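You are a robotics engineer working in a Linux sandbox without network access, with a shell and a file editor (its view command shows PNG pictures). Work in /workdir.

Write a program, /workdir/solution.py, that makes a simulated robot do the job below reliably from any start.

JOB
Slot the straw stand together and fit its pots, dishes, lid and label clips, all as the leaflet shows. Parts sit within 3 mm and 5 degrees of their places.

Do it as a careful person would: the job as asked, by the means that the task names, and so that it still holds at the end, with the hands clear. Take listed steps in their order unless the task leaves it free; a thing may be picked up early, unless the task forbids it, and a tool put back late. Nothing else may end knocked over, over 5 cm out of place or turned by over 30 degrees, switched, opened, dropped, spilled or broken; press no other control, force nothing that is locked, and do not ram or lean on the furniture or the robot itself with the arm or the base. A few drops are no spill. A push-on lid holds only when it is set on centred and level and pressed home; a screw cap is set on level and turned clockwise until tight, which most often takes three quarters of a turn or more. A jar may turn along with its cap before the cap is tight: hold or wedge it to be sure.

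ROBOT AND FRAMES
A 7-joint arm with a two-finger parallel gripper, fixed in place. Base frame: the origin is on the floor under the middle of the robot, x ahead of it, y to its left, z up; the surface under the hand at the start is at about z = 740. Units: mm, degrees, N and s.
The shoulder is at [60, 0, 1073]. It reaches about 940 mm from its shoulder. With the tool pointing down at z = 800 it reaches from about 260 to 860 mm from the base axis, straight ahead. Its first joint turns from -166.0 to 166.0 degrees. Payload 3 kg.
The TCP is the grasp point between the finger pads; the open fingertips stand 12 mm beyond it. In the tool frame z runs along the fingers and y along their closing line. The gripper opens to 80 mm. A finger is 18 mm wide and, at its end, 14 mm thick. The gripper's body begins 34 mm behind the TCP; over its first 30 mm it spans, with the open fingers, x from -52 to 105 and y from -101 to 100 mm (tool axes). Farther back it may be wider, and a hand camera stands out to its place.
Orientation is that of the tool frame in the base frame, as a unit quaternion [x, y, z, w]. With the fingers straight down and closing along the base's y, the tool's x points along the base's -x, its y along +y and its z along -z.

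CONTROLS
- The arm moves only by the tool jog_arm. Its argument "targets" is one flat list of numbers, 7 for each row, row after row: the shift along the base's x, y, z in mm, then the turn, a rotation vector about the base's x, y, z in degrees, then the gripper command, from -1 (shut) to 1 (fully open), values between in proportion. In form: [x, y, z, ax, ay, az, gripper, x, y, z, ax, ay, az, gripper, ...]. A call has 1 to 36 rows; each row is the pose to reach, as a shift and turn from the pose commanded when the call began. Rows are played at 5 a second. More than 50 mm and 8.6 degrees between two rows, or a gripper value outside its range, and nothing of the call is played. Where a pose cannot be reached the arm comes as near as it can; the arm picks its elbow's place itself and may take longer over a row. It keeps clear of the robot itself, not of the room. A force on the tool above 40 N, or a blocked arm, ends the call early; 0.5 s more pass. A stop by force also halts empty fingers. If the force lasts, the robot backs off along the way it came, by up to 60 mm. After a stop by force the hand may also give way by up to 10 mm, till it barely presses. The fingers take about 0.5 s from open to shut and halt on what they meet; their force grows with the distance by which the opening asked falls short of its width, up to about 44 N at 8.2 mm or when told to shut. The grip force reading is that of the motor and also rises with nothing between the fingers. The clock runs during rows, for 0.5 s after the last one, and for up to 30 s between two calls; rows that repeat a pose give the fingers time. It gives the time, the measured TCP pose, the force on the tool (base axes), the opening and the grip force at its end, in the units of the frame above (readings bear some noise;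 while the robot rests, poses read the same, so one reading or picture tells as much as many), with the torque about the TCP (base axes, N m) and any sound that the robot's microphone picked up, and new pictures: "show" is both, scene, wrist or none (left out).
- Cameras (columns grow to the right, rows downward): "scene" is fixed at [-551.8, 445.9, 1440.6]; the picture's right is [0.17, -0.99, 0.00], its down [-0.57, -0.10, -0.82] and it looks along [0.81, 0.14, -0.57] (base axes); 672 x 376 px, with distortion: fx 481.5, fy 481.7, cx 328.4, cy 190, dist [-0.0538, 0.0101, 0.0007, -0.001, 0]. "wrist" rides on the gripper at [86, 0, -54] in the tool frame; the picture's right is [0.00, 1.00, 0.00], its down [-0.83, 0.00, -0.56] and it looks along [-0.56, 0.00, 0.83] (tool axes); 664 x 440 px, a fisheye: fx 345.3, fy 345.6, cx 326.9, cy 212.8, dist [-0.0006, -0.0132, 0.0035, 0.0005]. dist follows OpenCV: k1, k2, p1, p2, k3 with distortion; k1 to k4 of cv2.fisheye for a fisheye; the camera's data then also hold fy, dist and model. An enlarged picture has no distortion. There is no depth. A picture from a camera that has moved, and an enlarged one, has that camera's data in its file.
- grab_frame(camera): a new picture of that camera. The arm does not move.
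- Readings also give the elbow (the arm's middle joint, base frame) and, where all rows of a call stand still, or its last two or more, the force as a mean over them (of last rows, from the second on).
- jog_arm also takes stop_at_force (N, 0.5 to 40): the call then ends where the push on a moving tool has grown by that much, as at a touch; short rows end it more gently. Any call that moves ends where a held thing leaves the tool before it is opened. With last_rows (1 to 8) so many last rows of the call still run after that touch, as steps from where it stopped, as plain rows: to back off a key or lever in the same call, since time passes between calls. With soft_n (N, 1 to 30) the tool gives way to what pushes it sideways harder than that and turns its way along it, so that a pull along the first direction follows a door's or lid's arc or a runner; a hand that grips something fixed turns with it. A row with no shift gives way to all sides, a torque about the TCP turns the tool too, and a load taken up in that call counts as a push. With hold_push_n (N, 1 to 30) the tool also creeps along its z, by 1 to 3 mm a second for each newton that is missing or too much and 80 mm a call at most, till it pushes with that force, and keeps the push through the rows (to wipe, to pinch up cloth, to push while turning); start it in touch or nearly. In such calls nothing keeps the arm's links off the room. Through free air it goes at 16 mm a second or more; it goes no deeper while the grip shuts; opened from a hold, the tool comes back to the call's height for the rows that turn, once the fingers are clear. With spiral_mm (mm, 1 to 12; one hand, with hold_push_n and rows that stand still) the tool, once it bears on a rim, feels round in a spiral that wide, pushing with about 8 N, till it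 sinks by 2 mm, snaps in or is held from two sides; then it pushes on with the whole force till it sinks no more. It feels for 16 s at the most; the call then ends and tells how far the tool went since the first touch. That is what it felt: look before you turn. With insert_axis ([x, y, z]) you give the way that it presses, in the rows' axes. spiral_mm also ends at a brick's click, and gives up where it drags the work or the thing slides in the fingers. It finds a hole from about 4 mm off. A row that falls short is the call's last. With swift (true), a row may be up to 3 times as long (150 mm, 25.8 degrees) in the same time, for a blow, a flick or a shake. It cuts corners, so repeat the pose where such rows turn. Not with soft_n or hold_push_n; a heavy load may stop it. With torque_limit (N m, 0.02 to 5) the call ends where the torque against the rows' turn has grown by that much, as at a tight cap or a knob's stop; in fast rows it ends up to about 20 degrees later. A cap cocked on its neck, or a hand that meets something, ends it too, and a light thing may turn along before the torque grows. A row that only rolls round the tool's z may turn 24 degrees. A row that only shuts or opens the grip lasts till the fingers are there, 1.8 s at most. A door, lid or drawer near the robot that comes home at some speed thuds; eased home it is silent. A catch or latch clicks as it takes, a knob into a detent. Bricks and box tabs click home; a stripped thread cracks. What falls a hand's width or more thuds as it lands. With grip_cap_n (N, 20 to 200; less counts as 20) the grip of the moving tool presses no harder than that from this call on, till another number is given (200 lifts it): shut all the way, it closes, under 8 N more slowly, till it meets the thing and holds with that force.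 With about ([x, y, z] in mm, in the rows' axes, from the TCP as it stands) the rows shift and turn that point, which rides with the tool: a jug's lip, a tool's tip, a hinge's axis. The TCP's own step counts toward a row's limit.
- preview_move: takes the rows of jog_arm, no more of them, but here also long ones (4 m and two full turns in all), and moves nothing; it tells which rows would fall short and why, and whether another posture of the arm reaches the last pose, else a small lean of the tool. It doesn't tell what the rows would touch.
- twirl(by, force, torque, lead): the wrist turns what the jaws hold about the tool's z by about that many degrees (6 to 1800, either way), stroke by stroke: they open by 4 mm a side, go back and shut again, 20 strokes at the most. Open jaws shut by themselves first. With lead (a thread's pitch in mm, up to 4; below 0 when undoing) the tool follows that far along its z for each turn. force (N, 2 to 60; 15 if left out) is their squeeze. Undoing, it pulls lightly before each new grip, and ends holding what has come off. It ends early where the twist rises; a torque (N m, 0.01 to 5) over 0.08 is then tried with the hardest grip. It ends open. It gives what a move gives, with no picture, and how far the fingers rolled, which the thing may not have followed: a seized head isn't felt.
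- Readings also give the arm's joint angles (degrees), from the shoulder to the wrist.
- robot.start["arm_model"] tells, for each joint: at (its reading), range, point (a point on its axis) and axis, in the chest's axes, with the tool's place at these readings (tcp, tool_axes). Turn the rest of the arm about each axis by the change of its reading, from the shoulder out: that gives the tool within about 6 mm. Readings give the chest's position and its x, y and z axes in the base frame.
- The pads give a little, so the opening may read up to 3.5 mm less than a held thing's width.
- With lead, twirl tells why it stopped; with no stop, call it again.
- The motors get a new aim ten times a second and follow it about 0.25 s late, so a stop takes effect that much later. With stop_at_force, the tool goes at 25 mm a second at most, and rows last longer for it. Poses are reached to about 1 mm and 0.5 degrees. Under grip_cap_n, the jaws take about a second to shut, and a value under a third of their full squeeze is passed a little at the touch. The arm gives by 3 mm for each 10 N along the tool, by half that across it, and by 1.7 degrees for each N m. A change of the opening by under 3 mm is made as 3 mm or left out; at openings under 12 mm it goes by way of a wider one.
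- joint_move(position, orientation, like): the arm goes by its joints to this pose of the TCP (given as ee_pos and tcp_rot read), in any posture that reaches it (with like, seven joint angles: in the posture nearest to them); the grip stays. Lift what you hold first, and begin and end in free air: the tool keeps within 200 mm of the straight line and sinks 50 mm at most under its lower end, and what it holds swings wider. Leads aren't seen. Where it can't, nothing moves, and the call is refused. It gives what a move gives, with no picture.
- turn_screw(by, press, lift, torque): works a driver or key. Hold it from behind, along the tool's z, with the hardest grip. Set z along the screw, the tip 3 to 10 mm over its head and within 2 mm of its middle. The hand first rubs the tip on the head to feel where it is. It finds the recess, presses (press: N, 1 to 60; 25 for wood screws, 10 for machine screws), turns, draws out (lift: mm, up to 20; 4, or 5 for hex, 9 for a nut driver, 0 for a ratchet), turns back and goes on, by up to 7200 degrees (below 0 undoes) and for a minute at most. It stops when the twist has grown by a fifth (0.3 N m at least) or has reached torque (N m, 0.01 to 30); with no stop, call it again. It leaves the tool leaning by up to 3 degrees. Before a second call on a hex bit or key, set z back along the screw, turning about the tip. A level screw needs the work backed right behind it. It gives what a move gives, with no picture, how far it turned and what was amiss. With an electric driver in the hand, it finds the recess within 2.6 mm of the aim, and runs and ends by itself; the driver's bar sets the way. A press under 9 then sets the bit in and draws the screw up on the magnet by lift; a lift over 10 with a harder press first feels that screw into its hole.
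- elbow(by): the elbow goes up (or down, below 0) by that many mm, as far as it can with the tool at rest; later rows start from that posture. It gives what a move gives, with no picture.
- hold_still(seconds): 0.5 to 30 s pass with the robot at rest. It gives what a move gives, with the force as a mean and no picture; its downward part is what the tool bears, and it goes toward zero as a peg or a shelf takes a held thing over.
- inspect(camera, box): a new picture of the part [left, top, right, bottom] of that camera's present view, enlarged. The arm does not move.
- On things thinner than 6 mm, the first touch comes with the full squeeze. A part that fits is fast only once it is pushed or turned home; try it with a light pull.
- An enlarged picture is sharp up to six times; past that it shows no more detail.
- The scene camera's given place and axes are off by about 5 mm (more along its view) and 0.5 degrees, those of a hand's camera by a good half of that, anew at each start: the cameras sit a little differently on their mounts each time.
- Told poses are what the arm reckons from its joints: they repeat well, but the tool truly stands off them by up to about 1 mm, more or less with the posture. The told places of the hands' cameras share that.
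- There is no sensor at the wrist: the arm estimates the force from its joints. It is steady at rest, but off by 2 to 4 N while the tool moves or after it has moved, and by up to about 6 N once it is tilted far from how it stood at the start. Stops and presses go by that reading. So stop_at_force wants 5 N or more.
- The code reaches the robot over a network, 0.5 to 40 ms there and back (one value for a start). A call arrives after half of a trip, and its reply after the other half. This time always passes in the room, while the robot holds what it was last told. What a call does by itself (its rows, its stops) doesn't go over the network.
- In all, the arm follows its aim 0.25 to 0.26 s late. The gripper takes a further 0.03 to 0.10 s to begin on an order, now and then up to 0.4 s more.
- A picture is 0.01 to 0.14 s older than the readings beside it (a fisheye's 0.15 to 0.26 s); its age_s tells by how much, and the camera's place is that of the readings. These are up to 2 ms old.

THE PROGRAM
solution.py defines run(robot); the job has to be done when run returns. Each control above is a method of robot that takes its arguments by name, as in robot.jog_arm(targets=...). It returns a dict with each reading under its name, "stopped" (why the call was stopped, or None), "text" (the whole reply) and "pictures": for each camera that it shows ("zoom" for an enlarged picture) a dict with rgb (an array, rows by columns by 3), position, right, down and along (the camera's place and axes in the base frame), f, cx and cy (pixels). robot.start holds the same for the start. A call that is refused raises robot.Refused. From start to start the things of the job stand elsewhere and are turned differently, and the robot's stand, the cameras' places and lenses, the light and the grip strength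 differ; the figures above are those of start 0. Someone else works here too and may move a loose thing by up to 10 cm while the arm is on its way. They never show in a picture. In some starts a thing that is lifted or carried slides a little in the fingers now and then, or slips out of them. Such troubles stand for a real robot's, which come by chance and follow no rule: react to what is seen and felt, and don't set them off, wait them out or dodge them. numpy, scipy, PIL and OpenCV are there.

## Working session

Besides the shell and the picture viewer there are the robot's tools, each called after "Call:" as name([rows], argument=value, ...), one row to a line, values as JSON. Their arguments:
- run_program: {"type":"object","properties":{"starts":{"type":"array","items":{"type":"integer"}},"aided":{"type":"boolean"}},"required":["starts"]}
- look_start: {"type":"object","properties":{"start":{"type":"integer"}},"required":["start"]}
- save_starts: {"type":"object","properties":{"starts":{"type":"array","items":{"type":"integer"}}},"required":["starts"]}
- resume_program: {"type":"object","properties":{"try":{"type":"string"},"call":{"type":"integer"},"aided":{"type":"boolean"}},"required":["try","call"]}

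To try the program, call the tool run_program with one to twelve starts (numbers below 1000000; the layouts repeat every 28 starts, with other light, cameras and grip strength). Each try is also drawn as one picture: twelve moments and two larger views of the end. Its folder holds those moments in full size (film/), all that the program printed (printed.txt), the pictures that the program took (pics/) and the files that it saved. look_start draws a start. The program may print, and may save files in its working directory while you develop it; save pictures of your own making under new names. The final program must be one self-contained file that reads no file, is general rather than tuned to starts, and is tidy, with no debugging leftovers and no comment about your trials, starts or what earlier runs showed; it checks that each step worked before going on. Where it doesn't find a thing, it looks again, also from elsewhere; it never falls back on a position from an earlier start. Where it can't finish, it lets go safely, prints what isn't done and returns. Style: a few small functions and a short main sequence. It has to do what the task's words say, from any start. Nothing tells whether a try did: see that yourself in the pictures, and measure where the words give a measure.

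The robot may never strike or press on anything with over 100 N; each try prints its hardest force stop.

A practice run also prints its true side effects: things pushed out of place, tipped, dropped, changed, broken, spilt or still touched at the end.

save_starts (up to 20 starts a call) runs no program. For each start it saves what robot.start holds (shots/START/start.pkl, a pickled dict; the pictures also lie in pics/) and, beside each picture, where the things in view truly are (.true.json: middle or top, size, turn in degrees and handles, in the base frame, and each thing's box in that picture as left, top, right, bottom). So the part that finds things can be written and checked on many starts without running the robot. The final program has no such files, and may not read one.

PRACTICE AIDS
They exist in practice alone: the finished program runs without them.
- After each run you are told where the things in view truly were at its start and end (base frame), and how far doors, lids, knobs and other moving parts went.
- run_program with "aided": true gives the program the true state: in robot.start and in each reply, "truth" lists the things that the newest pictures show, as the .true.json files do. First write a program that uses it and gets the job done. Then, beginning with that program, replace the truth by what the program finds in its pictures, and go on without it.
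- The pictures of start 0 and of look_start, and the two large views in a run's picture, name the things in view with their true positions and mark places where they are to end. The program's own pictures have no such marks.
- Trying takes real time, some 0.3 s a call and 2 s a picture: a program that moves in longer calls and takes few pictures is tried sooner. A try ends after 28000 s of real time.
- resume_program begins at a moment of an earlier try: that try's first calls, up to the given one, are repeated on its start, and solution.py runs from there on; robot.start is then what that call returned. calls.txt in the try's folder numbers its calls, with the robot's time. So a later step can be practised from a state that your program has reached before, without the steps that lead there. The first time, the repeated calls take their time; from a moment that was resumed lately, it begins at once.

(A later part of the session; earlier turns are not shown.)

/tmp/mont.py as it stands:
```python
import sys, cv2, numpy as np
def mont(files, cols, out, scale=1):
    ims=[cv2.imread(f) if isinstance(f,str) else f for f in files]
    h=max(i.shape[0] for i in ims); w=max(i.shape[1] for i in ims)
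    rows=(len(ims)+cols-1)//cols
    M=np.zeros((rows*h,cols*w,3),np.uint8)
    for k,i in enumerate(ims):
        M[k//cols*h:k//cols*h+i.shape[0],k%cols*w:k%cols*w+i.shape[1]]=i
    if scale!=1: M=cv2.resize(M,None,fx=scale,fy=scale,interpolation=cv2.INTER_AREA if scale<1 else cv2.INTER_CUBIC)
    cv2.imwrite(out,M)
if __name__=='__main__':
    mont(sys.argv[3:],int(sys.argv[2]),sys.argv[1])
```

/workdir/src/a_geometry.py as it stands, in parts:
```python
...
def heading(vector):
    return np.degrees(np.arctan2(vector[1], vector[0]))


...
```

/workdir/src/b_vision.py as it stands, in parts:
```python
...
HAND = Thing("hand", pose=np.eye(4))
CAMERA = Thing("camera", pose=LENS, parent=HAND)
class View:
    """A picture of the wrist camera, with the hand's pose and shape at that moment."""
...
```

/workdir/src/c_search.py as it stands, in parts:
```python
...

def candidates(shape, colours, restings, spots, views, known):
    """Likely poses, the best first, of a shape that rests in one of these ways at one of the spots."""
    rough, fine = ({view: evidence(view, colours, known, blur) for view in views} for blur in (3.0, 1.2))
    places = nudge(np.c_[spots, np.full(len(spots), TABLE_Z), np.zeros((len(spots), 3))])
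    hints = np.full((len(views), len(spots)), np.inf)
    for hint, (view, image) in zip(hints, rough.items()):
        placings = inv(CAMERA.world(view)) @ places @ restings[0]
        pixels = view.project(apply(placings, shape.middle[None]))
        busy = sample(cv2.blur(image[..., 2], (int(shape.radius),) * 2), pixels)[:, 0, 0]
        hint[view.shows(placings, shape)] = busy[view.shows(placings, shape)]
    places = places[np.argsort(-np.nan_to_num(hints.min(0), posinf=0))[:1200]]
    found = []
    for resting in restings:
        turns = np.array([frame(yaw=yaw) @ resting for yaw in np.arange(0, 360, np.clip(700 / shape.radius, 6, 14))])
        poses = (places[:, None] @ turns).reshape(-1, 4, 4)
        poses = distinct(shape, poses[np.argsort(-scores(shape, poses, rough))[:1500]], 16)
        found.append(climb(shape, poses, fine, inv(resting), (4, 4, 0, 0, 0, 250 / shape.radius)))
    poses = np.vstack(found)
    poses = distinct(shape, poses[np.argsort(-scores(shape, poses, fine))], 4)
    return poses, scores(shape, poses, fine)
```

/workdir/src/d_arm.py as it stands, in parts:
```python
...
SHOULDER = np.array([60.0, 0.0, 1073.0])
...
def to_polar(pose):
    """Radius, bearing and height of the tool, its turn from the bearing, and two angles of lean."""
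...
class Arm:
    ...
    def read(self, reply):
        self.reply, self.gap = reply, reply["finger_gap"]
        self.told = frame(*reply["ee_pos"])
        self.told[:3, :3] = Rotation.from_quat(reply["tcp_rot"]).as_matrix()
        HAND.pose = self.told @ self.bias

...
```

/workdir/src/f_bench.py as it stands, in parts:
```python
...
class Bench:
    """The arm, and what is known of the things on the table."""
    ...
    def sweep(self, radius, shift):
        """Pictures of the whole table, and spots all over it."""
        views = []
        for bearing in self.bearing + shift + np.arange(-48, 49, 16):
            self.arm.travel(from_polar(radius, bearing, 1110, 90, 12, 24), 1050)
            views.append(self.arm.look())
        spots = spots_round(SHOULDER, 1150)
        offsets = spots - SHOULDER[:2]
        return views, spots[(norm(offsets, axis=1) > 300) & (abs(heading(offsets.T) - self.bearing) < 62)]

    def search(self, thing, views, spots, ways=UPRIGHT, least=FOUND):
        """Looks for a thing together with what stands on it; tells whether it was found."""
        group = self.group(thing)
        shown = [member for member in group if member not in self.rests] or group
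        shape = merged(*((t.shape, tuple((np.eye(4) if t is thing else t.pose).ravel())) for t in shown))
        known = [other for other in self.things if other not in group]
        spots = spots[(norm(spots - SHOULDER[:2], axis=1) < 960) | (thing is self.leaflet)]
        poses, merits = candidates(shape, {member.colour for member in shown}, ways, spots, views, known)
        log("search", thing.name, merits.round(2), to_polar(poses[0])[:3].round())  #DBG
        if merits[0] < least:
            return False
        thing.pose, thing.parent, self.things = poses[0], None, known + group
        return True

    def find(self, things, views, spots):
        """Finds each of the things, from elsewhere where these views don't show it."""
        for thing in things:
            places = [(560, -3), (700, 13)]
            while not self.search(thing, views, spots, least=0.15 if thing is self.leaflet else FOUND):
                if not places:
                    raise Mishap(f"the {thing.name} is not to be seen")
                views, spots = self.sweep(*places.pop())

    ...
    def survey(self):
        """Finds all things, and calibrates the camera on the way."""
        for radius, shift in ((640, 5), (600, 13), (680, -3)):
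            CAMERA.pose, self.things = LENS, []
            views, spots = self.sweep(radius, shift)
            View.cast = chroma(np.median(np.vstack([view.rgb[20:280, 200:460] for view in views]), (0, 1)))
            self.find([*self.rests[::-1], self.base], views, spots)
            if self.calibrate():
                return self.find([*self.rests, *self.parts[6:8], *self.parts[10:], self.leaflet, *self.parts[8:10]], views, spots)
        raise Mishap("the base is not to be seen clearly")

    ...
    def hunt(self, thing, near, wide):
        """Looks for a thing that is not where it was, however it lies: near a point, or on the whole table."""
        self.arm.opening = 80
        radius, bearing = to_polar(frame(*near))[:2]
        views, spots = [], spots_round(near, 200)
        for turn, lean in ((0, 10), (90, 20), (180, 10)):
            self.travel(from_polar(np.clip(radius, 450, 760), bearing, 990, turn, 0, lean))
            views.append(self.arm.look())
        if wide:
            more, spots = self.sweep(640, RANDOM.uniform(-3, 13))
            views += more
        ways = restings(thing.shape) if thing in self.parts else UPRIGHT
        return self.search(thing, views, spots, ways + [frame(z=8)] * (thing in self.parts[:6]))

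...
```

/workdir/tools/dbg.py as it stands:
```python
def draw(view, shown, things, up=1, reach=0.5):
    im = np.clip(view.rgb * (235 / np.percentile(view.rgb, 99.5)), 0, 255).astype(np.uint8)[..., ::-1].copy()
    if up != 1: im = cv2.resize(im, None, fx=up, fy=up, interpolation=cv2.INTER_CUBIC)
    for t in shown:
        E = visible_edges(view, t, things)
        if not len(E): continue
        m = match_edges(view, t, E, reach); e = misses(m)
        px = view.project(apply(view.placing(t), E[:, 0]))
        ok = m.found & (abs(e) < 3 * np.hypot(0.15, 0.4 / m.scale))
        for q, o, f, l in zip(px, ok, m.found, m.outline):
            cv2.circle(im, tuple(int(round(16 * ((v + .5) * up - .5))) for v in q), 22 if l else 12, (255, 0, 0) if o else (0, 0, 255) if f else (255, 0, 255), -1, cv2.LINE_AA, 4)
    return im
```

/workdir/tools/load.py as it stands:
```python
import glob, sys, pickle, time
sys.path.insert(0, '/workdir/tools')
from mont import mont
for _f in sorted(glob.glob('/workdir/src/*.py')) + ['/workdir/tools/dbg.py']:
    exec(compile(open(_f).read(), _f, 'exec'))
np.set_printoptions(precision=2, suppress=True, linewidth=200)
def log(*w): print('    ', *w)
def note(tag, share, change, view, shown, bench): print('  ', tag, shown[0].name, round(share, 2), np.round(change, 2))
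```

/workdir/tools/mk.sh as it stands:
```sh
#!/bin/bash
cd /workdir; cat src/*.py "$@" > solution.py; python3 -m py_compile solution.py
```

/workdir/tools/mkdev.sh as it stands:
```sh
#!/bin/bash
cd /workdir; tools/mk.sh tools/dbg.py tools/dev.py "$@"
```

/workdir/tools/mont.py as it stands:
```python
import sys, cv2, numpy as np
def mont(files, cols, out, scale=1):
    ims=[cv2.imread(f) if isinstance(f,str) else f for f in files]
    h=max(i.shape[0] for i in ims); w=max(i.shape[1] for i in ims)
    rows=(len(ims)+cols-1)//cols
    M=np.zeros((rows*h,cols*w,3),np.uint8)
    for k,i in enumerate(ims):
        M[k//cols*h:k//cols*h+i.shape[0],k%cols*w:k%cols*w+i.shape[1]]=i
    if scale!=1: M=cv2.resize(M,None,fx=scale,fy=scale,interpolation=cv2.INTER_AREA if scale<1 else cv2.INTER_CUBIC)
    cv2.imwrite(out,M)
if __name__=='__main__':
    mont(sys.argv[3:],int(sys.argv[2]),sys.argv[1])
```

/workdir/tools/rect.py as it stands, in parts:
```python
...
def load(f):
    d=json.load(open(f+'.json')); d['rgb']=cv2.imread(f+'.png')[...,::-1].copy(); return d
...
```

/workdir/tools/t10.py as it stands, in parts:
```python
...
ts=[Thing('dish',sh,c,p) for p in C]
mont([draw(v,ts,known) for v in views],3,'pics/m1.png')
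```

```bash
cd /workdir && cat > tools/rp.py <<'E'
exec(open('/workdir/tools/load.py').read()); exec(open('/workdir/tools/layouts.py').read())
class R: pass
_B={}
def bench_for(s):
    if s not in _B:
        r=R(); r.start=pickle.load(open(f'/workdir/shots/{s%28 if s%28<20 else 0}/start.pkl','rb')); _B[s]=Bench(r)
    return _B[s]
_S={}
def states(run):
    d=glob.glob(f'/workdir/runs/{run}')[0]
    if d not in _S: _S[d]=pickle.load(open(d+'/states.pkl','rb'))
    return d,_S[d]
def view_of(run,n):
    d,S=states(run); st=S[n]; pic=dict(st['picture']); pic['rgb']=cv2.imread(glob.glob(f'{d}/pics/{n:03d}_*.png')[0])[...,::-1]
    v=View(pic,st['gap']); v.number=n; return v
def replay(run,n):
    d,S=states(run); st=S[n]; b=bench_for(0)
    every=[b.base,b.leaflet]+b.rests+b.parts; b.things=[]
    for t,(pose,par,known) in zip(every,st['things']):
        t.pose=pose; t.parent=HAND if par=='hand' else None if par is None else every[par]
        if known: b.things.append(t)
    CAMERA.pose,View.cast,HAND.pose=st['camera'],st['cast'],st['hand']
    return b,view_of(run,n)
E
cat > /tmp/c.py <<'E'
exec(open('tools/rp.py').read())
ims=[]
for s in (3,1,7,9):
    run=f'012_start{s}'; print(sorted(states(run)[1]))
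    b,v=replay(run,14)
    for n in (4,5,6): 
        ims.append(draw(view_of(run,n),[b.leaflet],b.things))
mont(ims,3,'pics/m1.png')
E
python3 /tmp/c.py; ls runs/012_start3/pics | head -20
```

```text
[1, 2, 3, 4, 5, 6, 7, 8, 9, 10, 11, 12, 13, 14]
000_scene.json
000_scene.png
000_wrist.json
000_wrist.png
004_wrist.json
004_wrist.png
007_wrist.json
007_wrist.png
011_wrist.json
011_wrist.png
014_wrist.json
014_wrist.png
018_wrist.json
018_wrist.png
021_wrist.json
021_wrist.png
025_wrist.json
025_wrist.png
029_zoom.json
029_zoom.pngTraceback (most recent call last):
  File "/tmp/c.py", line 7, in <module>
    ims.append(draw(view_of(run,n),[b.leaflet],b.things))
                    ~~~~~~~^^^^^^^
  File "<string>", line 14, in view_of
IndexError: list index out of range
```

View /workdir/pics/m1.png

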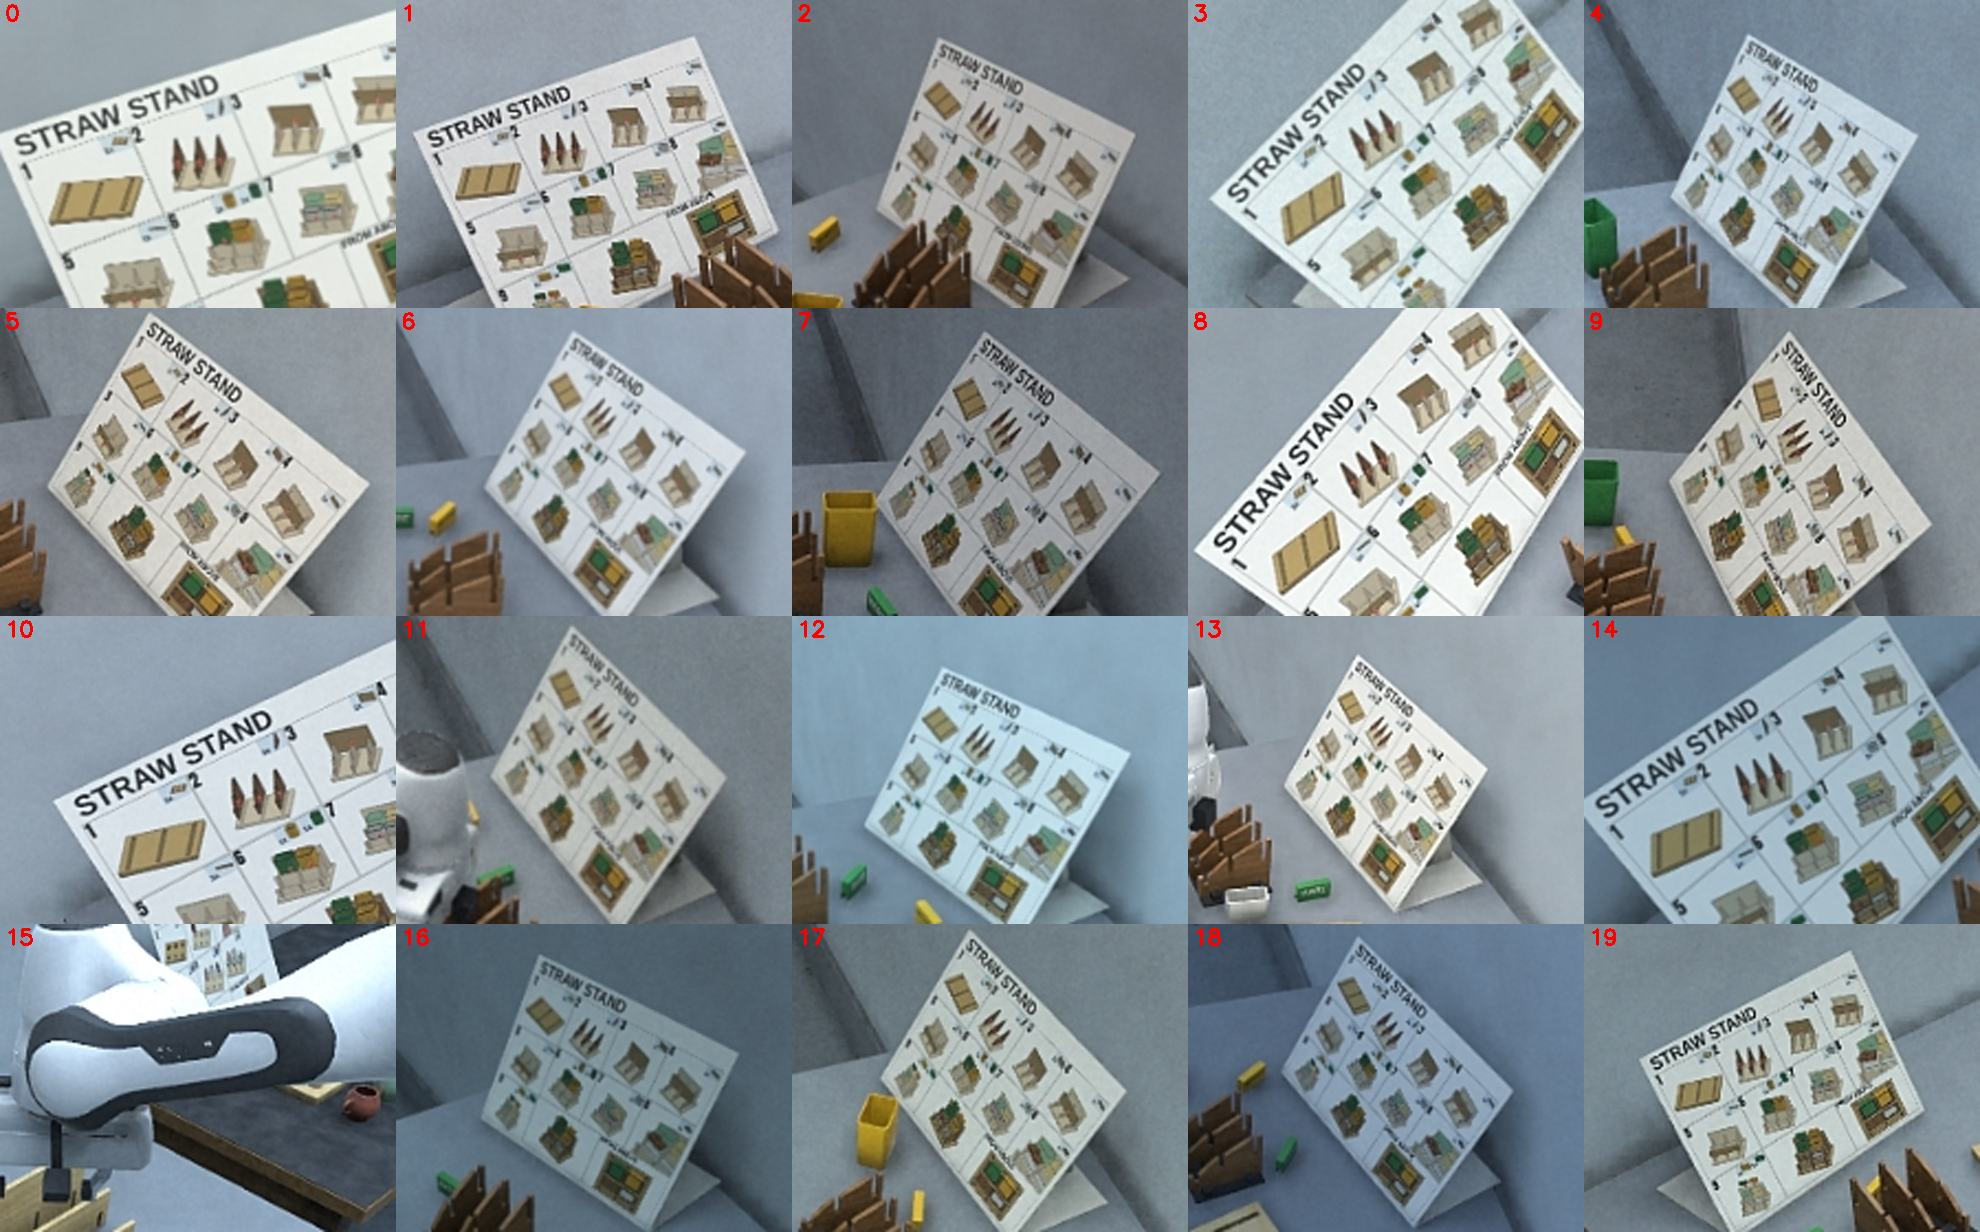

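```bash
cd /workdir && sed -i "s/{n:03d}_\*.png/{st[\"call\"]:03d}_*.png/" tools/rp.py && python3 /tmp/c.py
```

```text
[1, 2, 3, 4, 5, 6, 7, 8, 9, 10, 11, 12, 13, 14]Traceback (most recent call last):
  File "/tmp/c.py", line 5, in <module>
    b,v=replay(run,14)
        ~~~~~~^^^^^^^^
  File "<string>", line 23, in replay
  File "<string>", line 14, in view_of
IndexError: list index out of range
```

View /workdir/pics/m1.png

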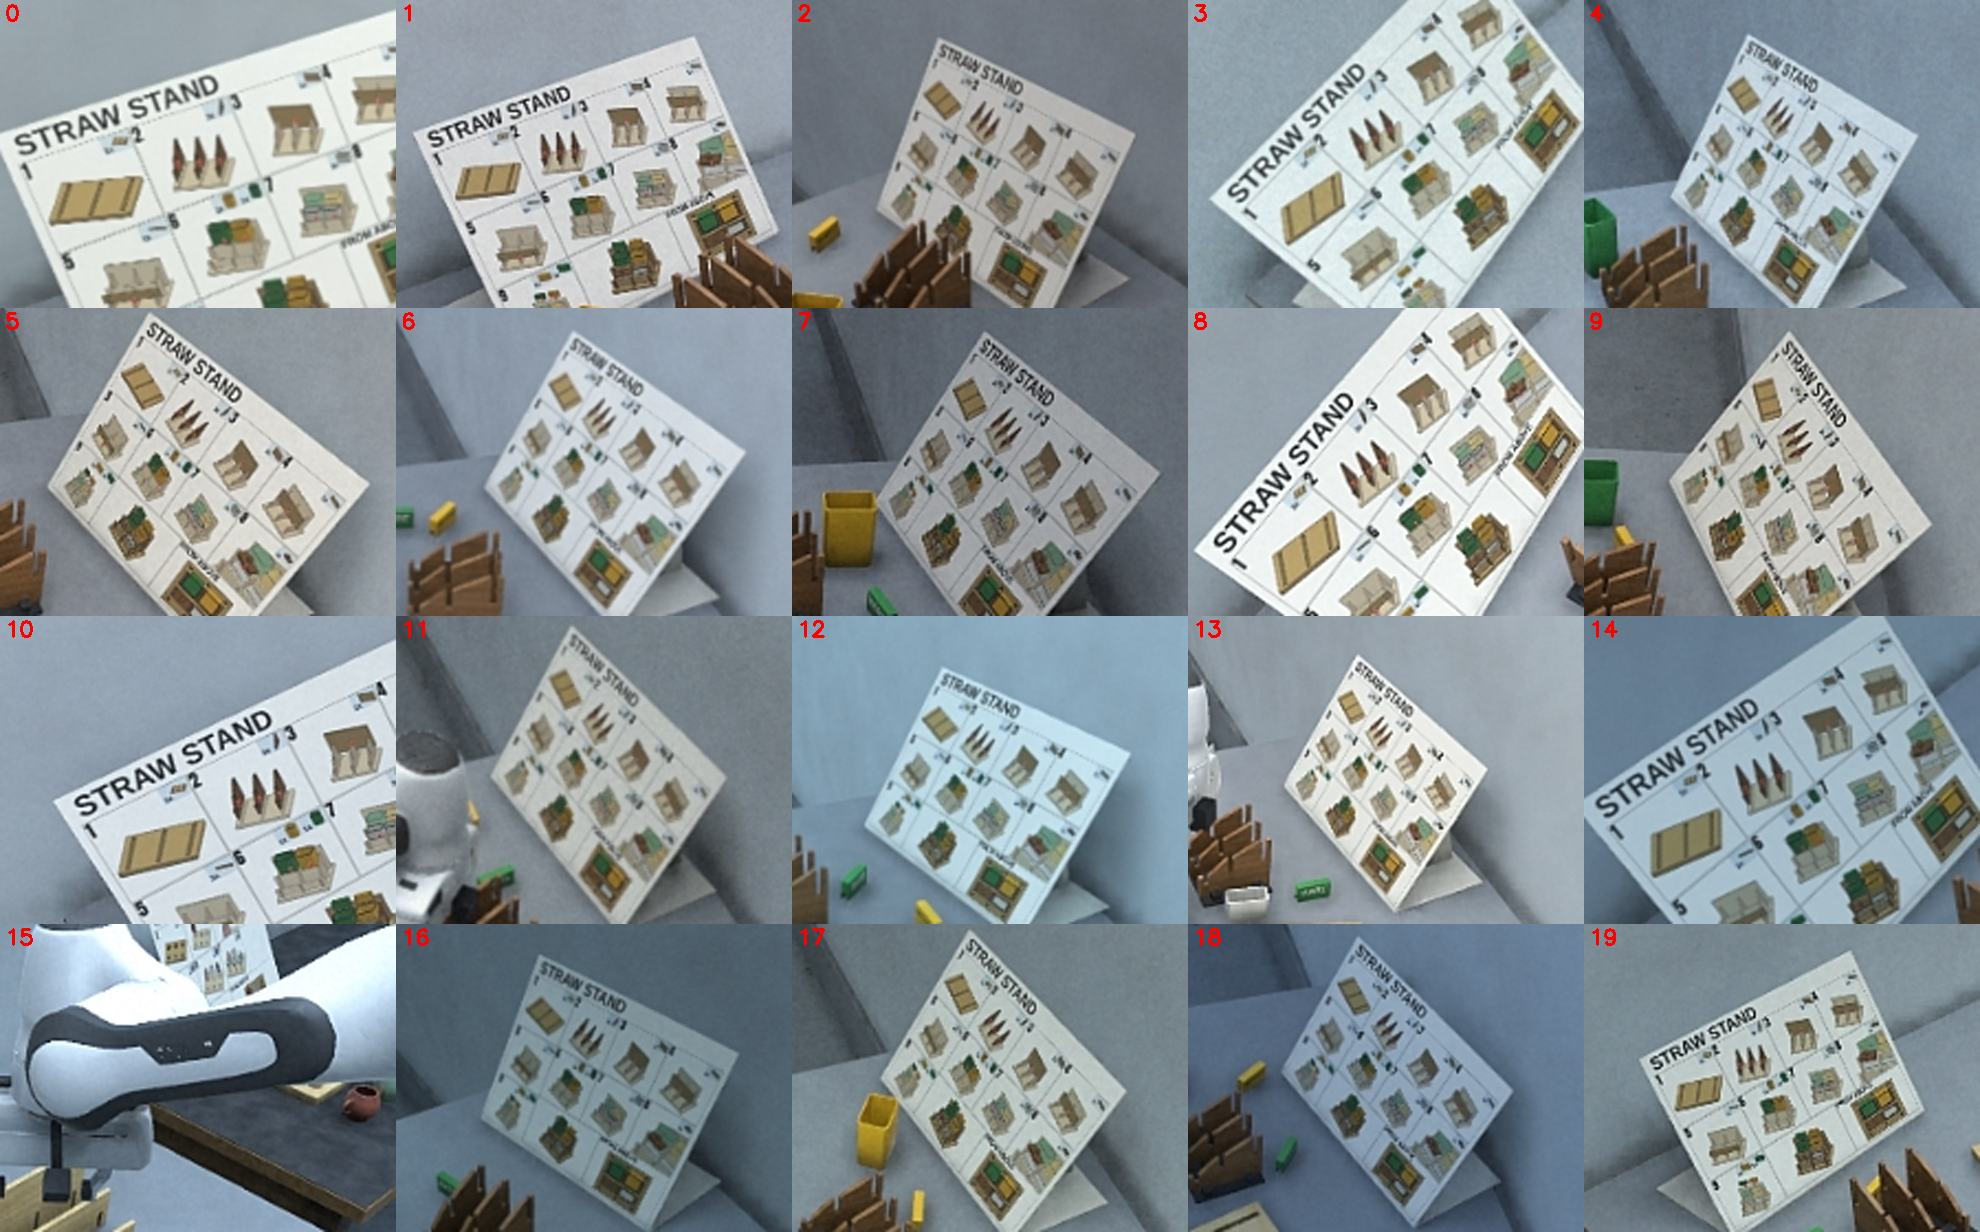

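```bash
cd /workdir && python3 - <<'E'
p='tools/rp.py'; s=open(p).read()
import re
a=s.index("glob.glob(f'{d}/pics/"); b=s.index(")[...,::-1]")
s=s[:a]+"sorted(glob.glob(d+'/pics/*.png'),key=lambda f:int(f.split('/')[-1].split('_')[0]))[n+1]"+s[b:]
open(p,'w').write(s)
E
rm pics/m1.png; python3 /tmp/c.py; ls pics
```

```text
[1, 2, 3, 4, 5, 6, 7, 8, 9, 10, 11, 12, 13, 14]
[1, 2, 3, 4, 5, 6, 7, 8, 9, 10, 11, 12, 13, 14]
[1, 2, 3, 4, 5, 6, 7, 8, 9, 10, 11, 12, 13, 14]
[1, 2, 3, 4, 5, 6, 7, 8, 9, 10, 11, 12, 13, 14]
m1.png
m2.png
m3.png
```

View /workdir/pics/m1.png

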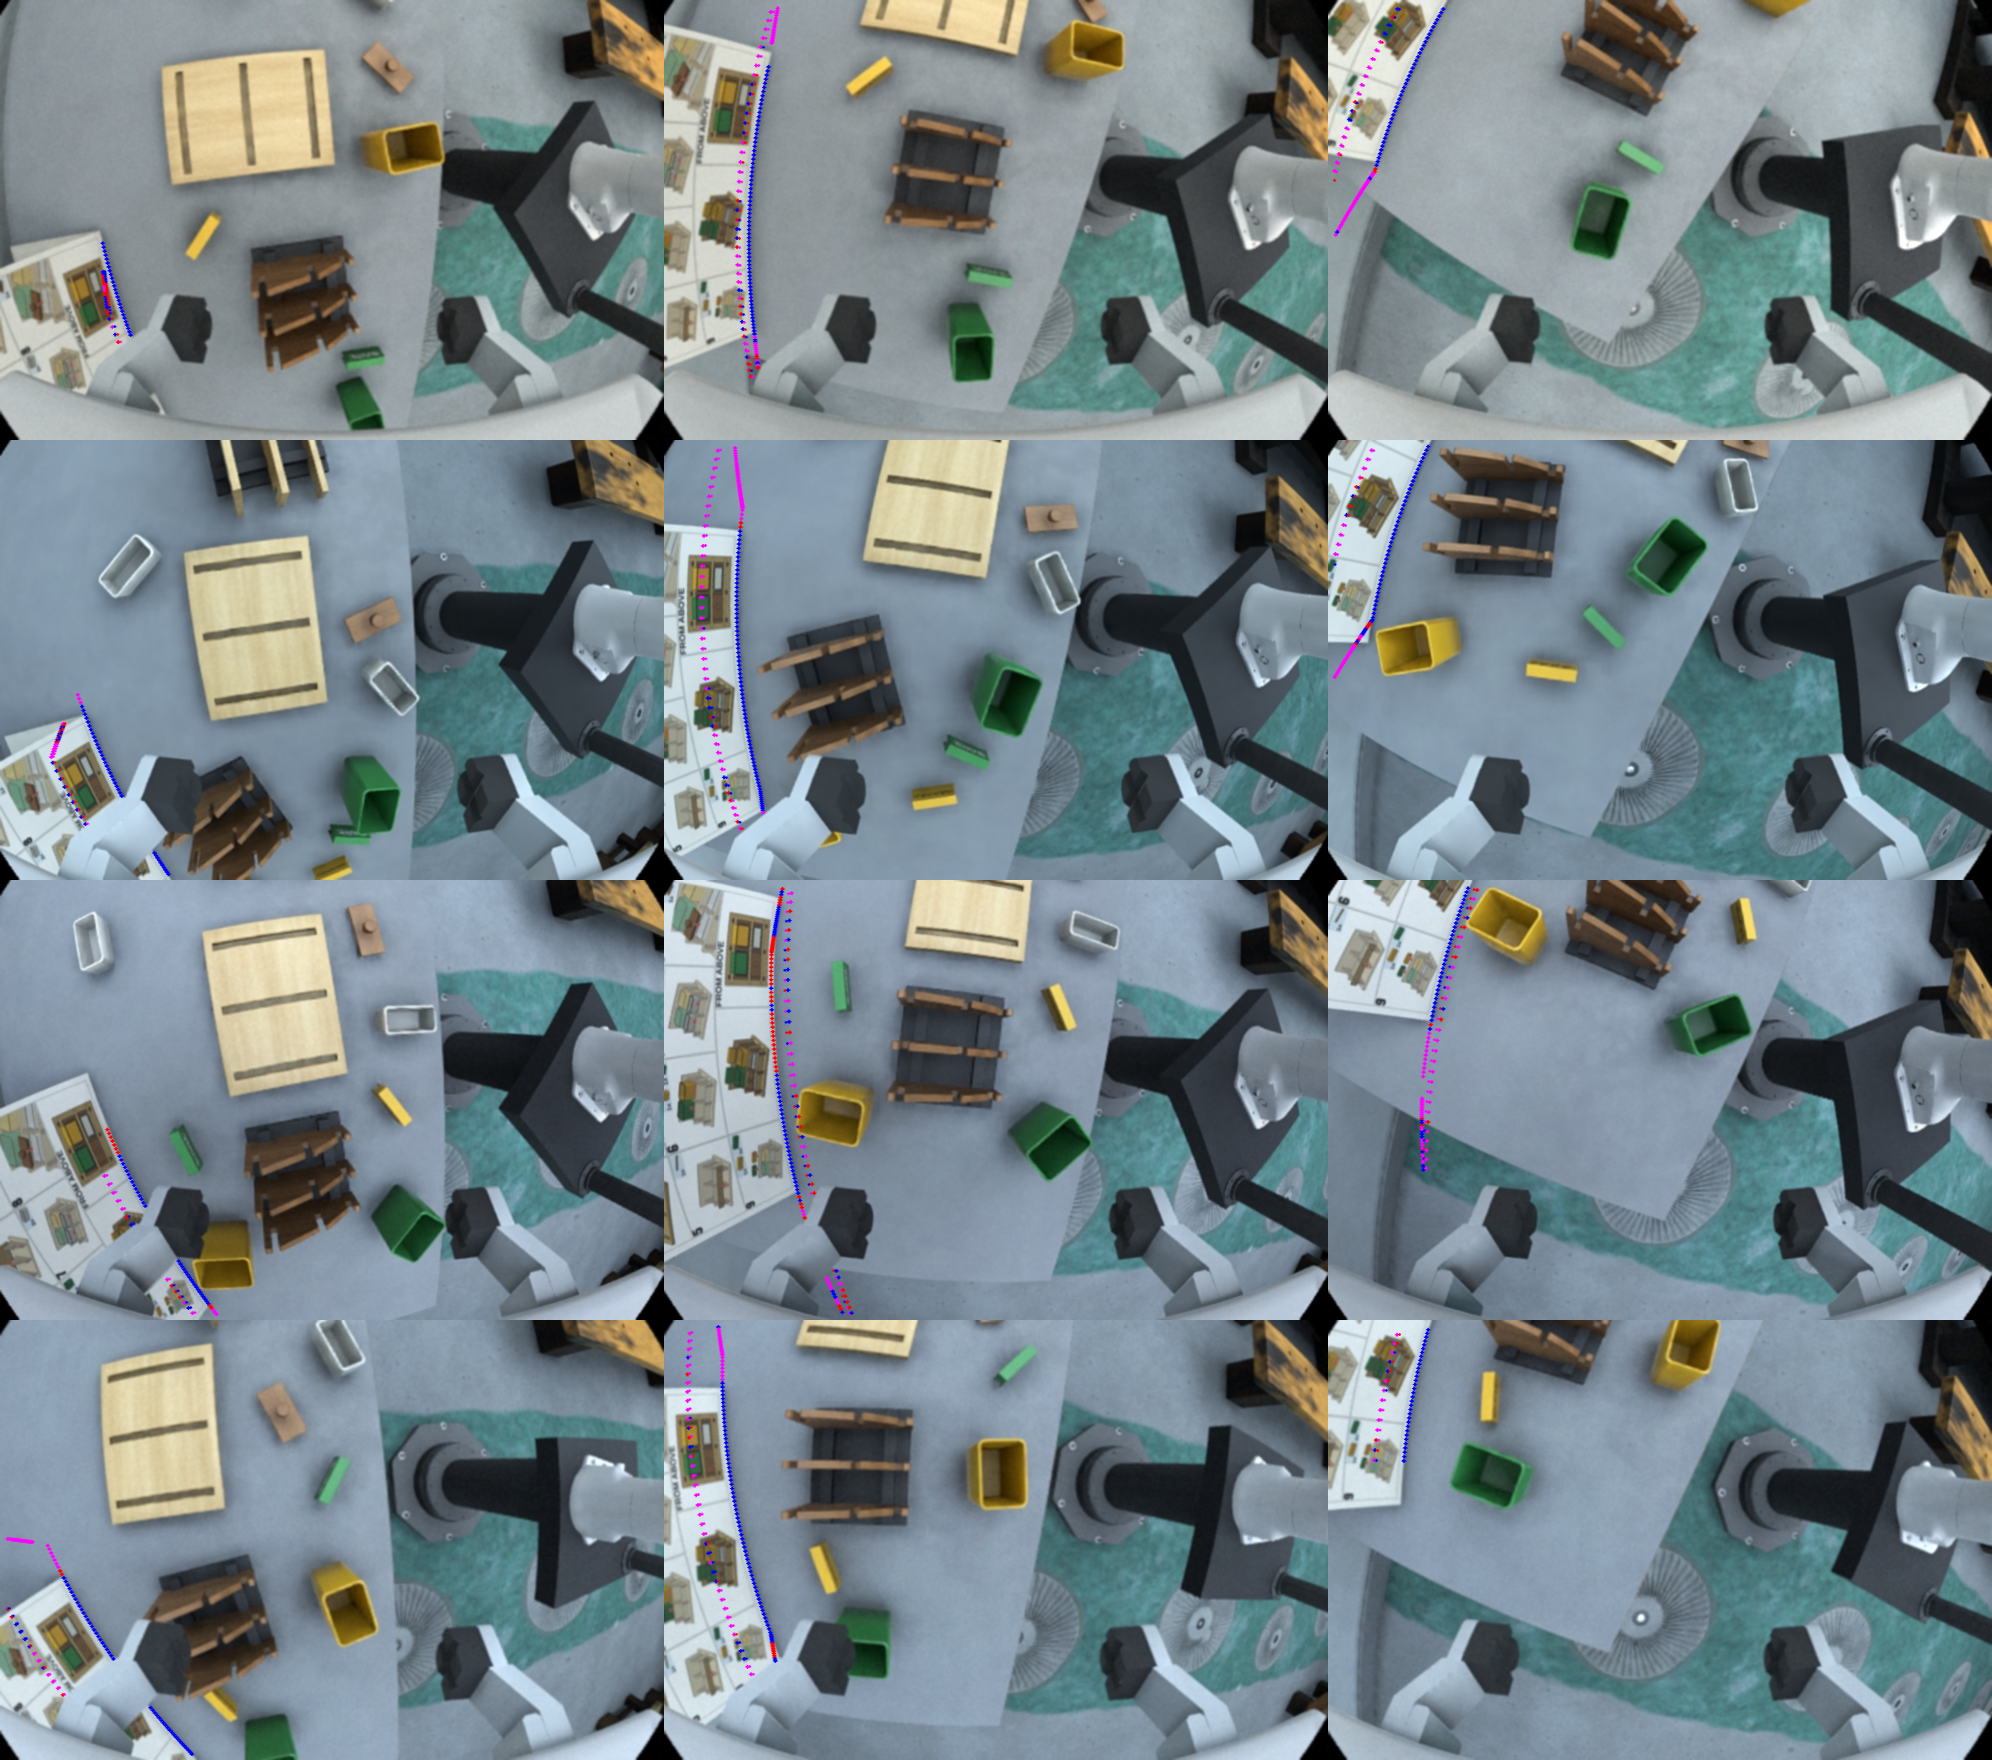

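```bash
cd /workdir && python3 - <<'E'
p='src/c_search.py'; s=open(p).read()
s=s.replace("def candidates(shape, colours, restings, spots, views, known):","def candidates(shape, colours, restings, spots, yaws, views, known):")
s=s.replace("for yaw in np.arange(0, 360, np.clip(700 / shape.radius, 6, 14))])","for yaw in np.arange(*yaws, np.clip(700 / shape.radius, 4, 14))])")
open(p,'w').write(s)
p='src/f_bench.py'; s=open(p).read()
s=s.replace("1110, 90, 12, 24)","1110, 90, -12, 24)")
s=s.replace('''        spots = spots[(norm(spots - SHOULDER[:2], axis=1) < 960) | (thing is self.leaflet)]
        poses, merits = candidates(shape, {member.colour for member in shown}, ways, spots, views, known)
''','''        reach, yaws = (1150, self.bearing + np.array([-50, 50])) if thing is self.leaflet else (960, (0, 360))
        spots = spots[norm(spots - SHOULDER[:2], axis=1) < reach]
        poses, merits = candidates(shape, {member.colour for member in shown}, ways, spots, yaws, views, known)
''')
s=s.replace("to_polar(poses[0])[:3].round())  #DBG","to_polar(poses[0])[:3].round(), round(heading(poses[0][:, 0]) - self.bearing))  #DBG")
s=s.replace("((640, 5), (600, 13), (680, -3))","((600, 5), (560, 13), (640, -3))").replace("self.sweep(640,","self.sweep(600,")
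s=s.replace("places = [(560, -3), (700, 13)]","places = [(540, -3), (660, 13)]")
open(p,'w').write(s)
E
tools/mkdev.sh
```

```text
(no output)
```

Call:
run_program(starts=[3,1,7,9,10,15], aided=true)

```text
start 3: the program ran to its end; ended at 367 s after 206 calls; force stops 0; side effects: none; picture: runs/013_start3/film.png
truly, at the start (base frame, mm): stand base middle [577.0, 435.0, 749.0], turned 52.0 degrees; cross panel middle [305.0, 586.0, 798.0], turned -38.0 degrees; low slotted board middle [750.0, 162.0, 766.0], turned -33.0 degrees; cross panel middle [346.0, 554.0, 798.0], turned -38.0 degrees; medium slotted board middle [778.0, 205.0, 781.0], turned -33.0 degrees; cross panel middle [388.0, 522.0, 798.0], turned -38.0 degrees; tall slotted board middle [806.0, 249.0, 808.0], turned -33.0 degrees; green straw pot middle [140.0, 639.0, 790.0], turned -29.0 degrees; sugar dish middle [674.0, 38.0, 763.0], turned -103.0 degrees; green label clip middle [196.0, 571.0, 757.0], turned 48.0 degrees; yellow straw pot middle [414.0, 327.0, 790.0], turned 59.0 degrees; sugar dish middle [601.0, 177.0, 763.0], turned -176.0 degrees; yellow label clip middle [506.0, 586.0, 757.0], turned -80.0 degrees; dish lid middle [495.0, 245.0, 754.0], turned 6.0 degrees; board rest middle [778.0, 205.0, 751.0], turned -33.0 degrees
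truly, at the end (base frame, mm): stand base middle [576.0, 434.0, 749.0], turned 52.0 degrees; cross panel middle [362.0, 760.0, 790.0], turned 51.0 degrees; cross panel middle [346.0, 554.0, 798.0], turned -38.0 degrees; cross panel middle [388.0, 522.0, 798.0], turned -38.0 degrees; green straw pot middle [140.0, 639.0, 790.0], turned -29.0 degrees; green label clip middle [196.0, 571.0, 757.0], turned 48.0 degrees; yellow straw pot middle [414.0, 327.0, 790.0], turned 59.0 degrees; sugar dish middle [601.0, 177.0, 763.0], turned -176.0 degrees; yellow label clip middle [506.0, 586.0, 757.0], turned -80.0 degrees; dish lid middle [495.0, 245.0, 754.0], turned 6.0 degrees; leaflet middle [511.0, 899.0, 873.0], turned -37.0 degrees; panel rest middle [346.0, 554.0, 751.0], turned 52.0 degrees

start 1: the program ran to its end; ended at 567 s after 305 calls; force stops 0; side effects: none; picture: runs/013_start1/film.png
truly, at the start (base frame, mm): stand base middle [548.0, 436.0, 749.0], turned -43.0 degrees; cross panel middle [365.0, 700.0, 798.0], turned -23.0 degrees; low slotted board middle [677.0, 196.0, 766.0], turned -35.0 degrees; cross panel middle [413.0, 679.0, 798.0], turned -23.0 degrees; medium slotted board middle [707.0, 239.0, 781.0], turned -35.0 degrees; cross panel middle [461.0, 659.0, 798.0], turned -23.0 degrees; tall slotted board middle [737.0, 281.0, 808.0], turned -35.0 degrees; green straw pot middle [295.0, 519.0, 790.0], turned -55.0 degrees; sugar dish middle [722.0, 474.0, 763.0], turned -95.0 degrees; green label clip middle [239.0, 606.0, 757.0], turned -154.0 degrees; yellow straw pot middle [301.0, 824.0, 790.0], turned -102.0 degrees; sugar dish middle [364.0, 384.0, 763.0], turned 173.0 degrees; yellow label clip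 middle [209.0, 685.0, 757.0], turned 62.0 degrees; dish lid middle [436.0, 330.0, 754.0], turned 65.0 degrees
truly, at the end (base frame, mm): stand base middle [544.0, 431.0, 749.0], turned -41.0 degrees; cross panel middle [544.0, 430.0, 798.0], turned -41.0 degrees; low slotted board middle [509.0, 389.0, 776.0], turned -41.0 degrees; cross panel middle [480.0, 485.0, 798.0], turned -41.0 degrees; medium slotted board middle [539.0, 424.0, 791.0], turned 139.0 degrees; cross panel middle [608.0, 376.0, 798.0], turned -41.0 degrees; tall slotted board middle [579.0, 472.0, 818.0], turned -41.0 degrees; green straw pot middle [528.0, 475.0, 808.0], turned 139.0 degrees; sugar dish middle [656.0, 488.0, 767.0], turned -88.0 degrees; green label clip middle [239.0, 606.0, 757.0], turned -154.0 degrees; yellow straw pot middle [591.0, 420.0, 808.0], turned -41.0 degrees; sugar dish middle [491.0, 434.0, 781.0], turned 139.0 degrees; yellow label clip middle [209.0, 685.0, 757.0], turned 62.0 degrees; dish lid middle [436.0, 330.0, 754.0], turned 65.0 degrees; board rest middle [707.0, 238.0, 751.0], turned -35.0 degrees

start 7: the program ran to its end; ended at 665 s after 385 calls; force stops 0; side effects: none; picture: runs/013_start7/film.png
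truly, at the start (base frame, mm): stand base middle [598.0, 344.0, 749.0], turned 139.0 degrees; cross panel middle [389.0, 537.0, 798.0], turned -42.0 degrees; low slotted board middle [744.0, 96.0, 766.0], turned -52.0 degrees; cross panel middle [427.0, 502.0, 798.0], turned -42.0 degrees; medium slotted board middle [785.0, 129.0, 781.0], turned -52.0 degrees; cross panel middle [466.0, 467.0, 798.0], turned -42.0 degrees; tall slotted board middle [825.0, 161.0, 808.0], turned -52.0 degrees; green straw pot middle [266.0, 471.0, 790.0], turned -87.0 degrees; sugar dish middle [451.0, 252.0, 763.0], turned -137.0 degrees; green label clip middle [574.0, 568.0, 757.0], turned -29.0 degrees; yellow straw pot middle [453.0, 653.0, 790.0], turned -139.0 degrees; sugar dish middle [845.0, 428.0, 763.0], turned -34.0 degrees; yellow label clip middle [387.0, 352.0, 757.0], turned -11.0 degrees; dish lid middle [568.0, 186.0, 754.0], turned 144.0 degrees; panel rest middle [427.0, 502.0, 751.0], turned 48.0 degrees
truly, at the end (base frame, mm): stand base middle [592.0, 335.0, 749.0], turned 141.0 degrees; cross panel middle [592.0, 335.0, 798.0], turned -39.0 degrees; low slotted board middle [559.0, 293.0, 776.0], turned -39.0 degrees; cross panel middle [527.0, 387.0, 798.0], turned -39.0 degrees; medium slotted board middle [587.0, 329.0, 791.0], turned -39.0 degrees; cross panel middle [658.0, 282.0, 798.0], turned -39.0 degrees; tall slotted board middle [626.0, 377.0, 818.0], turned -39.0 degrees; green straw pot middle [575.0, 379.0, 808.0], turned -39.0 degrees; sugar dish middle [542.0, 337.0, 781.0], turned -39.0 degrees; green label clip middle [595.0, 402.0, 883.0], turned 141.0 degrees; yellow straw pot middle [640.0, 327.0, 808.0], turned 141.0 degrees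; sugar dish middle [606.0, 284.0, 781.0], turned -39.0 degrees; yellow label clip middle [661.0, 349.0, 883.0], turned 141.0 degrees; dish lid middle [541.0, 337.0, 811.0], turned 141.0 degrees; panel rest middle [427.0, 502.0, 751.0], turned 48.0 degrees; board rest middle [785.0, 129.0, 751.0], turned -51.0 degrees

start 9: the program ran to its end; ended at 638 s after 353 calls; force stops 0; side effects: none; picture: runs/013_start9/film.png
truly, at the start (base frame, mm): stand base middle [823.0, -178.0, 749.0], turned -91.0 degrees; cross panel middle [779.0, 130.0, 798.0], turned -84.0 degrees; low slotted board middle [674.0, -442.0, 766.0], turned -70.0 degrees; cross panel middle [784.0, 79.0, 798.0], turned -84.0 degrees; medium slotted board middle [723.0, -424.0, 781.0], turned -70.0 degrees; cross panel middle [790.0, 27.0, 798.0], turned -84.0 degrees; tall slotted board middle [772.0, -407.0, 808.0], turned -70.0 degrees; green straw pot middle [754.0, 293.0, 790.0], turned -177.0 degrees; sugar dish middle [583.0, -261.0, 763.0], turned -69.0 degrees; green label clip middle [608.0, -86.0, 757.0], turned 56.0 degrees; yellow straw pot middle [620.0, 64.0, 790.0], turned 102.0 degrees; sugar dish middle [589.0, -401.0, 763.0], turned 89.0 degrees; yellow label clip middle [813.0, 212.0, 757.0], turned -65.0 degrees; dish lid middle [661.0, -181.0, 754.0], turned 112.0 degrees
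truly, at the end (base frame, mm): stand base middle [782.0, -170.0, 749.0], turned -92.0 degrees; cross panel middle [782.0, -171.0, 798.0], turned -92.0 degrees; low slotted board middle [729.0, -168.0, 776.0], turned -92.0 degrees; cross panel middle [786.0, -86.0, 798.0], turned -92.0 degrees; medium slotted board middle [775.0, -170.0, 791.0], turned -92.0 degrees; cross panel middle [779.0, -254.0, 798.0], turned -92.0 degrees; tall slotted board middle [836.0, -172.0, 818.0], turned -92.0 degrees; green straw pot middle [808.0, -130.0, 808.0], turned -92.0 degrees; sugar dish middle [751.0, -212.0, 781.0], turned -92.0 degrees; green label clip middle [838.0, -131.0, 883.0], turned -92.0 degrees; yellow straw pot middle [804.0, -214.0, 808.0], turned -92.0 degrees; sugar dish middle [754.0, -128.0, 781.0], turned 88.0 degrees; yellow label clip middle [835.0, -214.0, 883.0], turned -92.0 degrees; dish lid middle [754.0, -128.0, 811.0], turned 88.0 degrees; board rest middle [723.0, -424.0, 751.0], turned -71.0 degrees; panel rest middle [784.0, 81.0, 751.0], turned 5.0 degrees

start 10: the program ran to its end; ended at 693 s after 363 calls; force stops 0; side effects: none; picture: runs/013_start10/film.png
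truly, at the start (base frame, mm): stand base middle [631.0, 354.0, 749.0], turned -46.0 degrees; cross panel middle [449.0, 565.0, 798.0], turned -50.0 degrees; low slotted board middle [749.0, 48.0, 766.0], turned -39.0 degrees; cross panel middle [483.0, 525.0, 798.0], turned -50.0 degrees; medium slotted board middle [782.0, 88.0, 781.0], turned -39.0 degrees; cross panel middle [516.0, 485.0, 798.0], turned -50.0 degrees; tall slotted board middle [815.0, 129.0, 808.0], turned -39.0 degrees; green straw pot middle [370.0, 389.0, 790.0], turned 153.0 degrees; sugar dish middle [607.0, 176.0, 763.0], turned 93.0 degrees; green label clip middle [492.0, 313.0, 757.0], turned -172.0 degrees; yellow straw pot middle [357.0, 605.0, 790.0], turned 81.0 degrees; sugar dish middle [732.0, 467.0, 763.0], turned -68.0 degrees; yellow label clip middle [332.0, 698.0, 757.0], turned -116.0 degrees; dish lid middle [652.0, 529.0, 754.0], turned -24.0 degrees
truly, at the end (base frame, mm): stand base middle [627.0, 351.0, 749.0], turned -47.0 degrees; cross panel middle [627.0, 351.0, 798.0], turned 133.0 degrees; low slotted board middle [666.0, 388.0, 776.0], turned 133.0 degrees; cross panel middle [685.0, 290.0, 798.0], turned 133.0 degrees; medium slotted board middle [633.0, 356.0, 791.0], turned 133.0 degrees; cross panel middle [570.0, 412.0, 798.0], turned 133.0 degrees; tall slotted board middle [588.0, 313.0, 818.0], turned 133.0 degrees; green straw pot middle [639.0, 305.0, 808.0], turned 134.0 degrees; sugar dish middle [680.0, 342.0, 781.0], turned -47.0 degrees; green label clip middle [618.0, 282.0, 883.0], turned 133.0 degrees; yellow straw pot middle [582.0, 366.0, 808.0], turned 133.0 degrees; sugar dish middle [621.0, 403.0, 781.0], turned 134.0 degrees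; yellow label clip middle [559.0, 345.0, 883.0], turned -47.0 degrees; dish lid middle [680.0, 343.0, 811.0], turned 133.0 degrees; panel rest middle [482.0, 526.0, 751.0], turned 40.0 degrees

start 15: the program ran to its end; ended at 853 s after 486 calls; force stops 0; side effects: none; picture: runs/013_start15/film.png
truly, at the start (base frame, mm): stand base middle [491.0, 432.0, 749.0], turned -64.0 degrees; cross panel middle [270.0, 673.0, 798.0], turned -52.0 degrees; low slotted board middle [695.0, 249.0, 766.0], turned -45.0 degrees; cross panel middle [301.0, 632.0, 798.0], turned -52.0 degrees; medium slotted board middle [732.0, 286.0, 781.0], turned -45.0 degrees; cross panel middle [333.0, 591.0, 798.0], turned -52.0 degrees; tall slotted board middle [769.0, 323.0, 808.0], turned -45.0 degrees; green straw pot middle [660.0, 552.0, 790.0], turned 149.0 degrees; sugar dish middle [588.0, 265.0, 763.0], turned -52.0 degrees; green label clip middle [553.0, 611.0, 757.0], turned -33.0 degrees; yellow straw pot middle [277.0, 810.0, 790.0], turned -24.0 degrees; sugar dish middle [793.0, 439.0, 763.0], turned -23.0 degrees; yellow label clip middle [171.0, 702.0, 757.0], turned -151.0 degrees; dish lid middle [636.0, 146.0, 754.0], turned 105.0 degrees; panel rest middle [301.0, 632.0, 751.0], turned 38.0 degrees
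truly, at the end (base frame, mm): stand base middle [488.0, 431.0, 749.0], turned -63.0 degrees; cross panel middle [488.0, 432.0, 798.0], turned 117.0 degrees; low slotted board middle [536.0, 456.0, 776.0], turned -63.0 degrees; cross panel middle [526.0, 356.0, 798.0], turned 117.0 degrees; medium slotted board middle [495.0, 435.0, 791.0], turned -63.0 degrees; cross panel middle [450.0, 507.0, 798.0], turned 117.0 degrees; tall slotted board middle [440.0, 407.0, 818.0], turned 117.0 degrees; green straw pot middle [487.0, 384.0, 808.0], turned 116.0 degrees; sugar dish middle [536.0, 409.0, 781.0], turned -63.0 degrees; green label clip middle [459.0, 370.0, 883.0], turned 117.0 degrees; yellow straw pot middle [449.0, 458.0, 808.0], turned 117.0 degrees; sugar dish middle [498.0, 484.0, 781.0], turned 117.0 degrees; yellow label clip middle [421.0, 446.0, 883.0], turned -63.0 degrees; dish lid middle [536.0, 409.0, 811.0], turned 117.0 degrees; panel rest middle [301.0, 632.0, 751.0], turned 38.0 degrees
```

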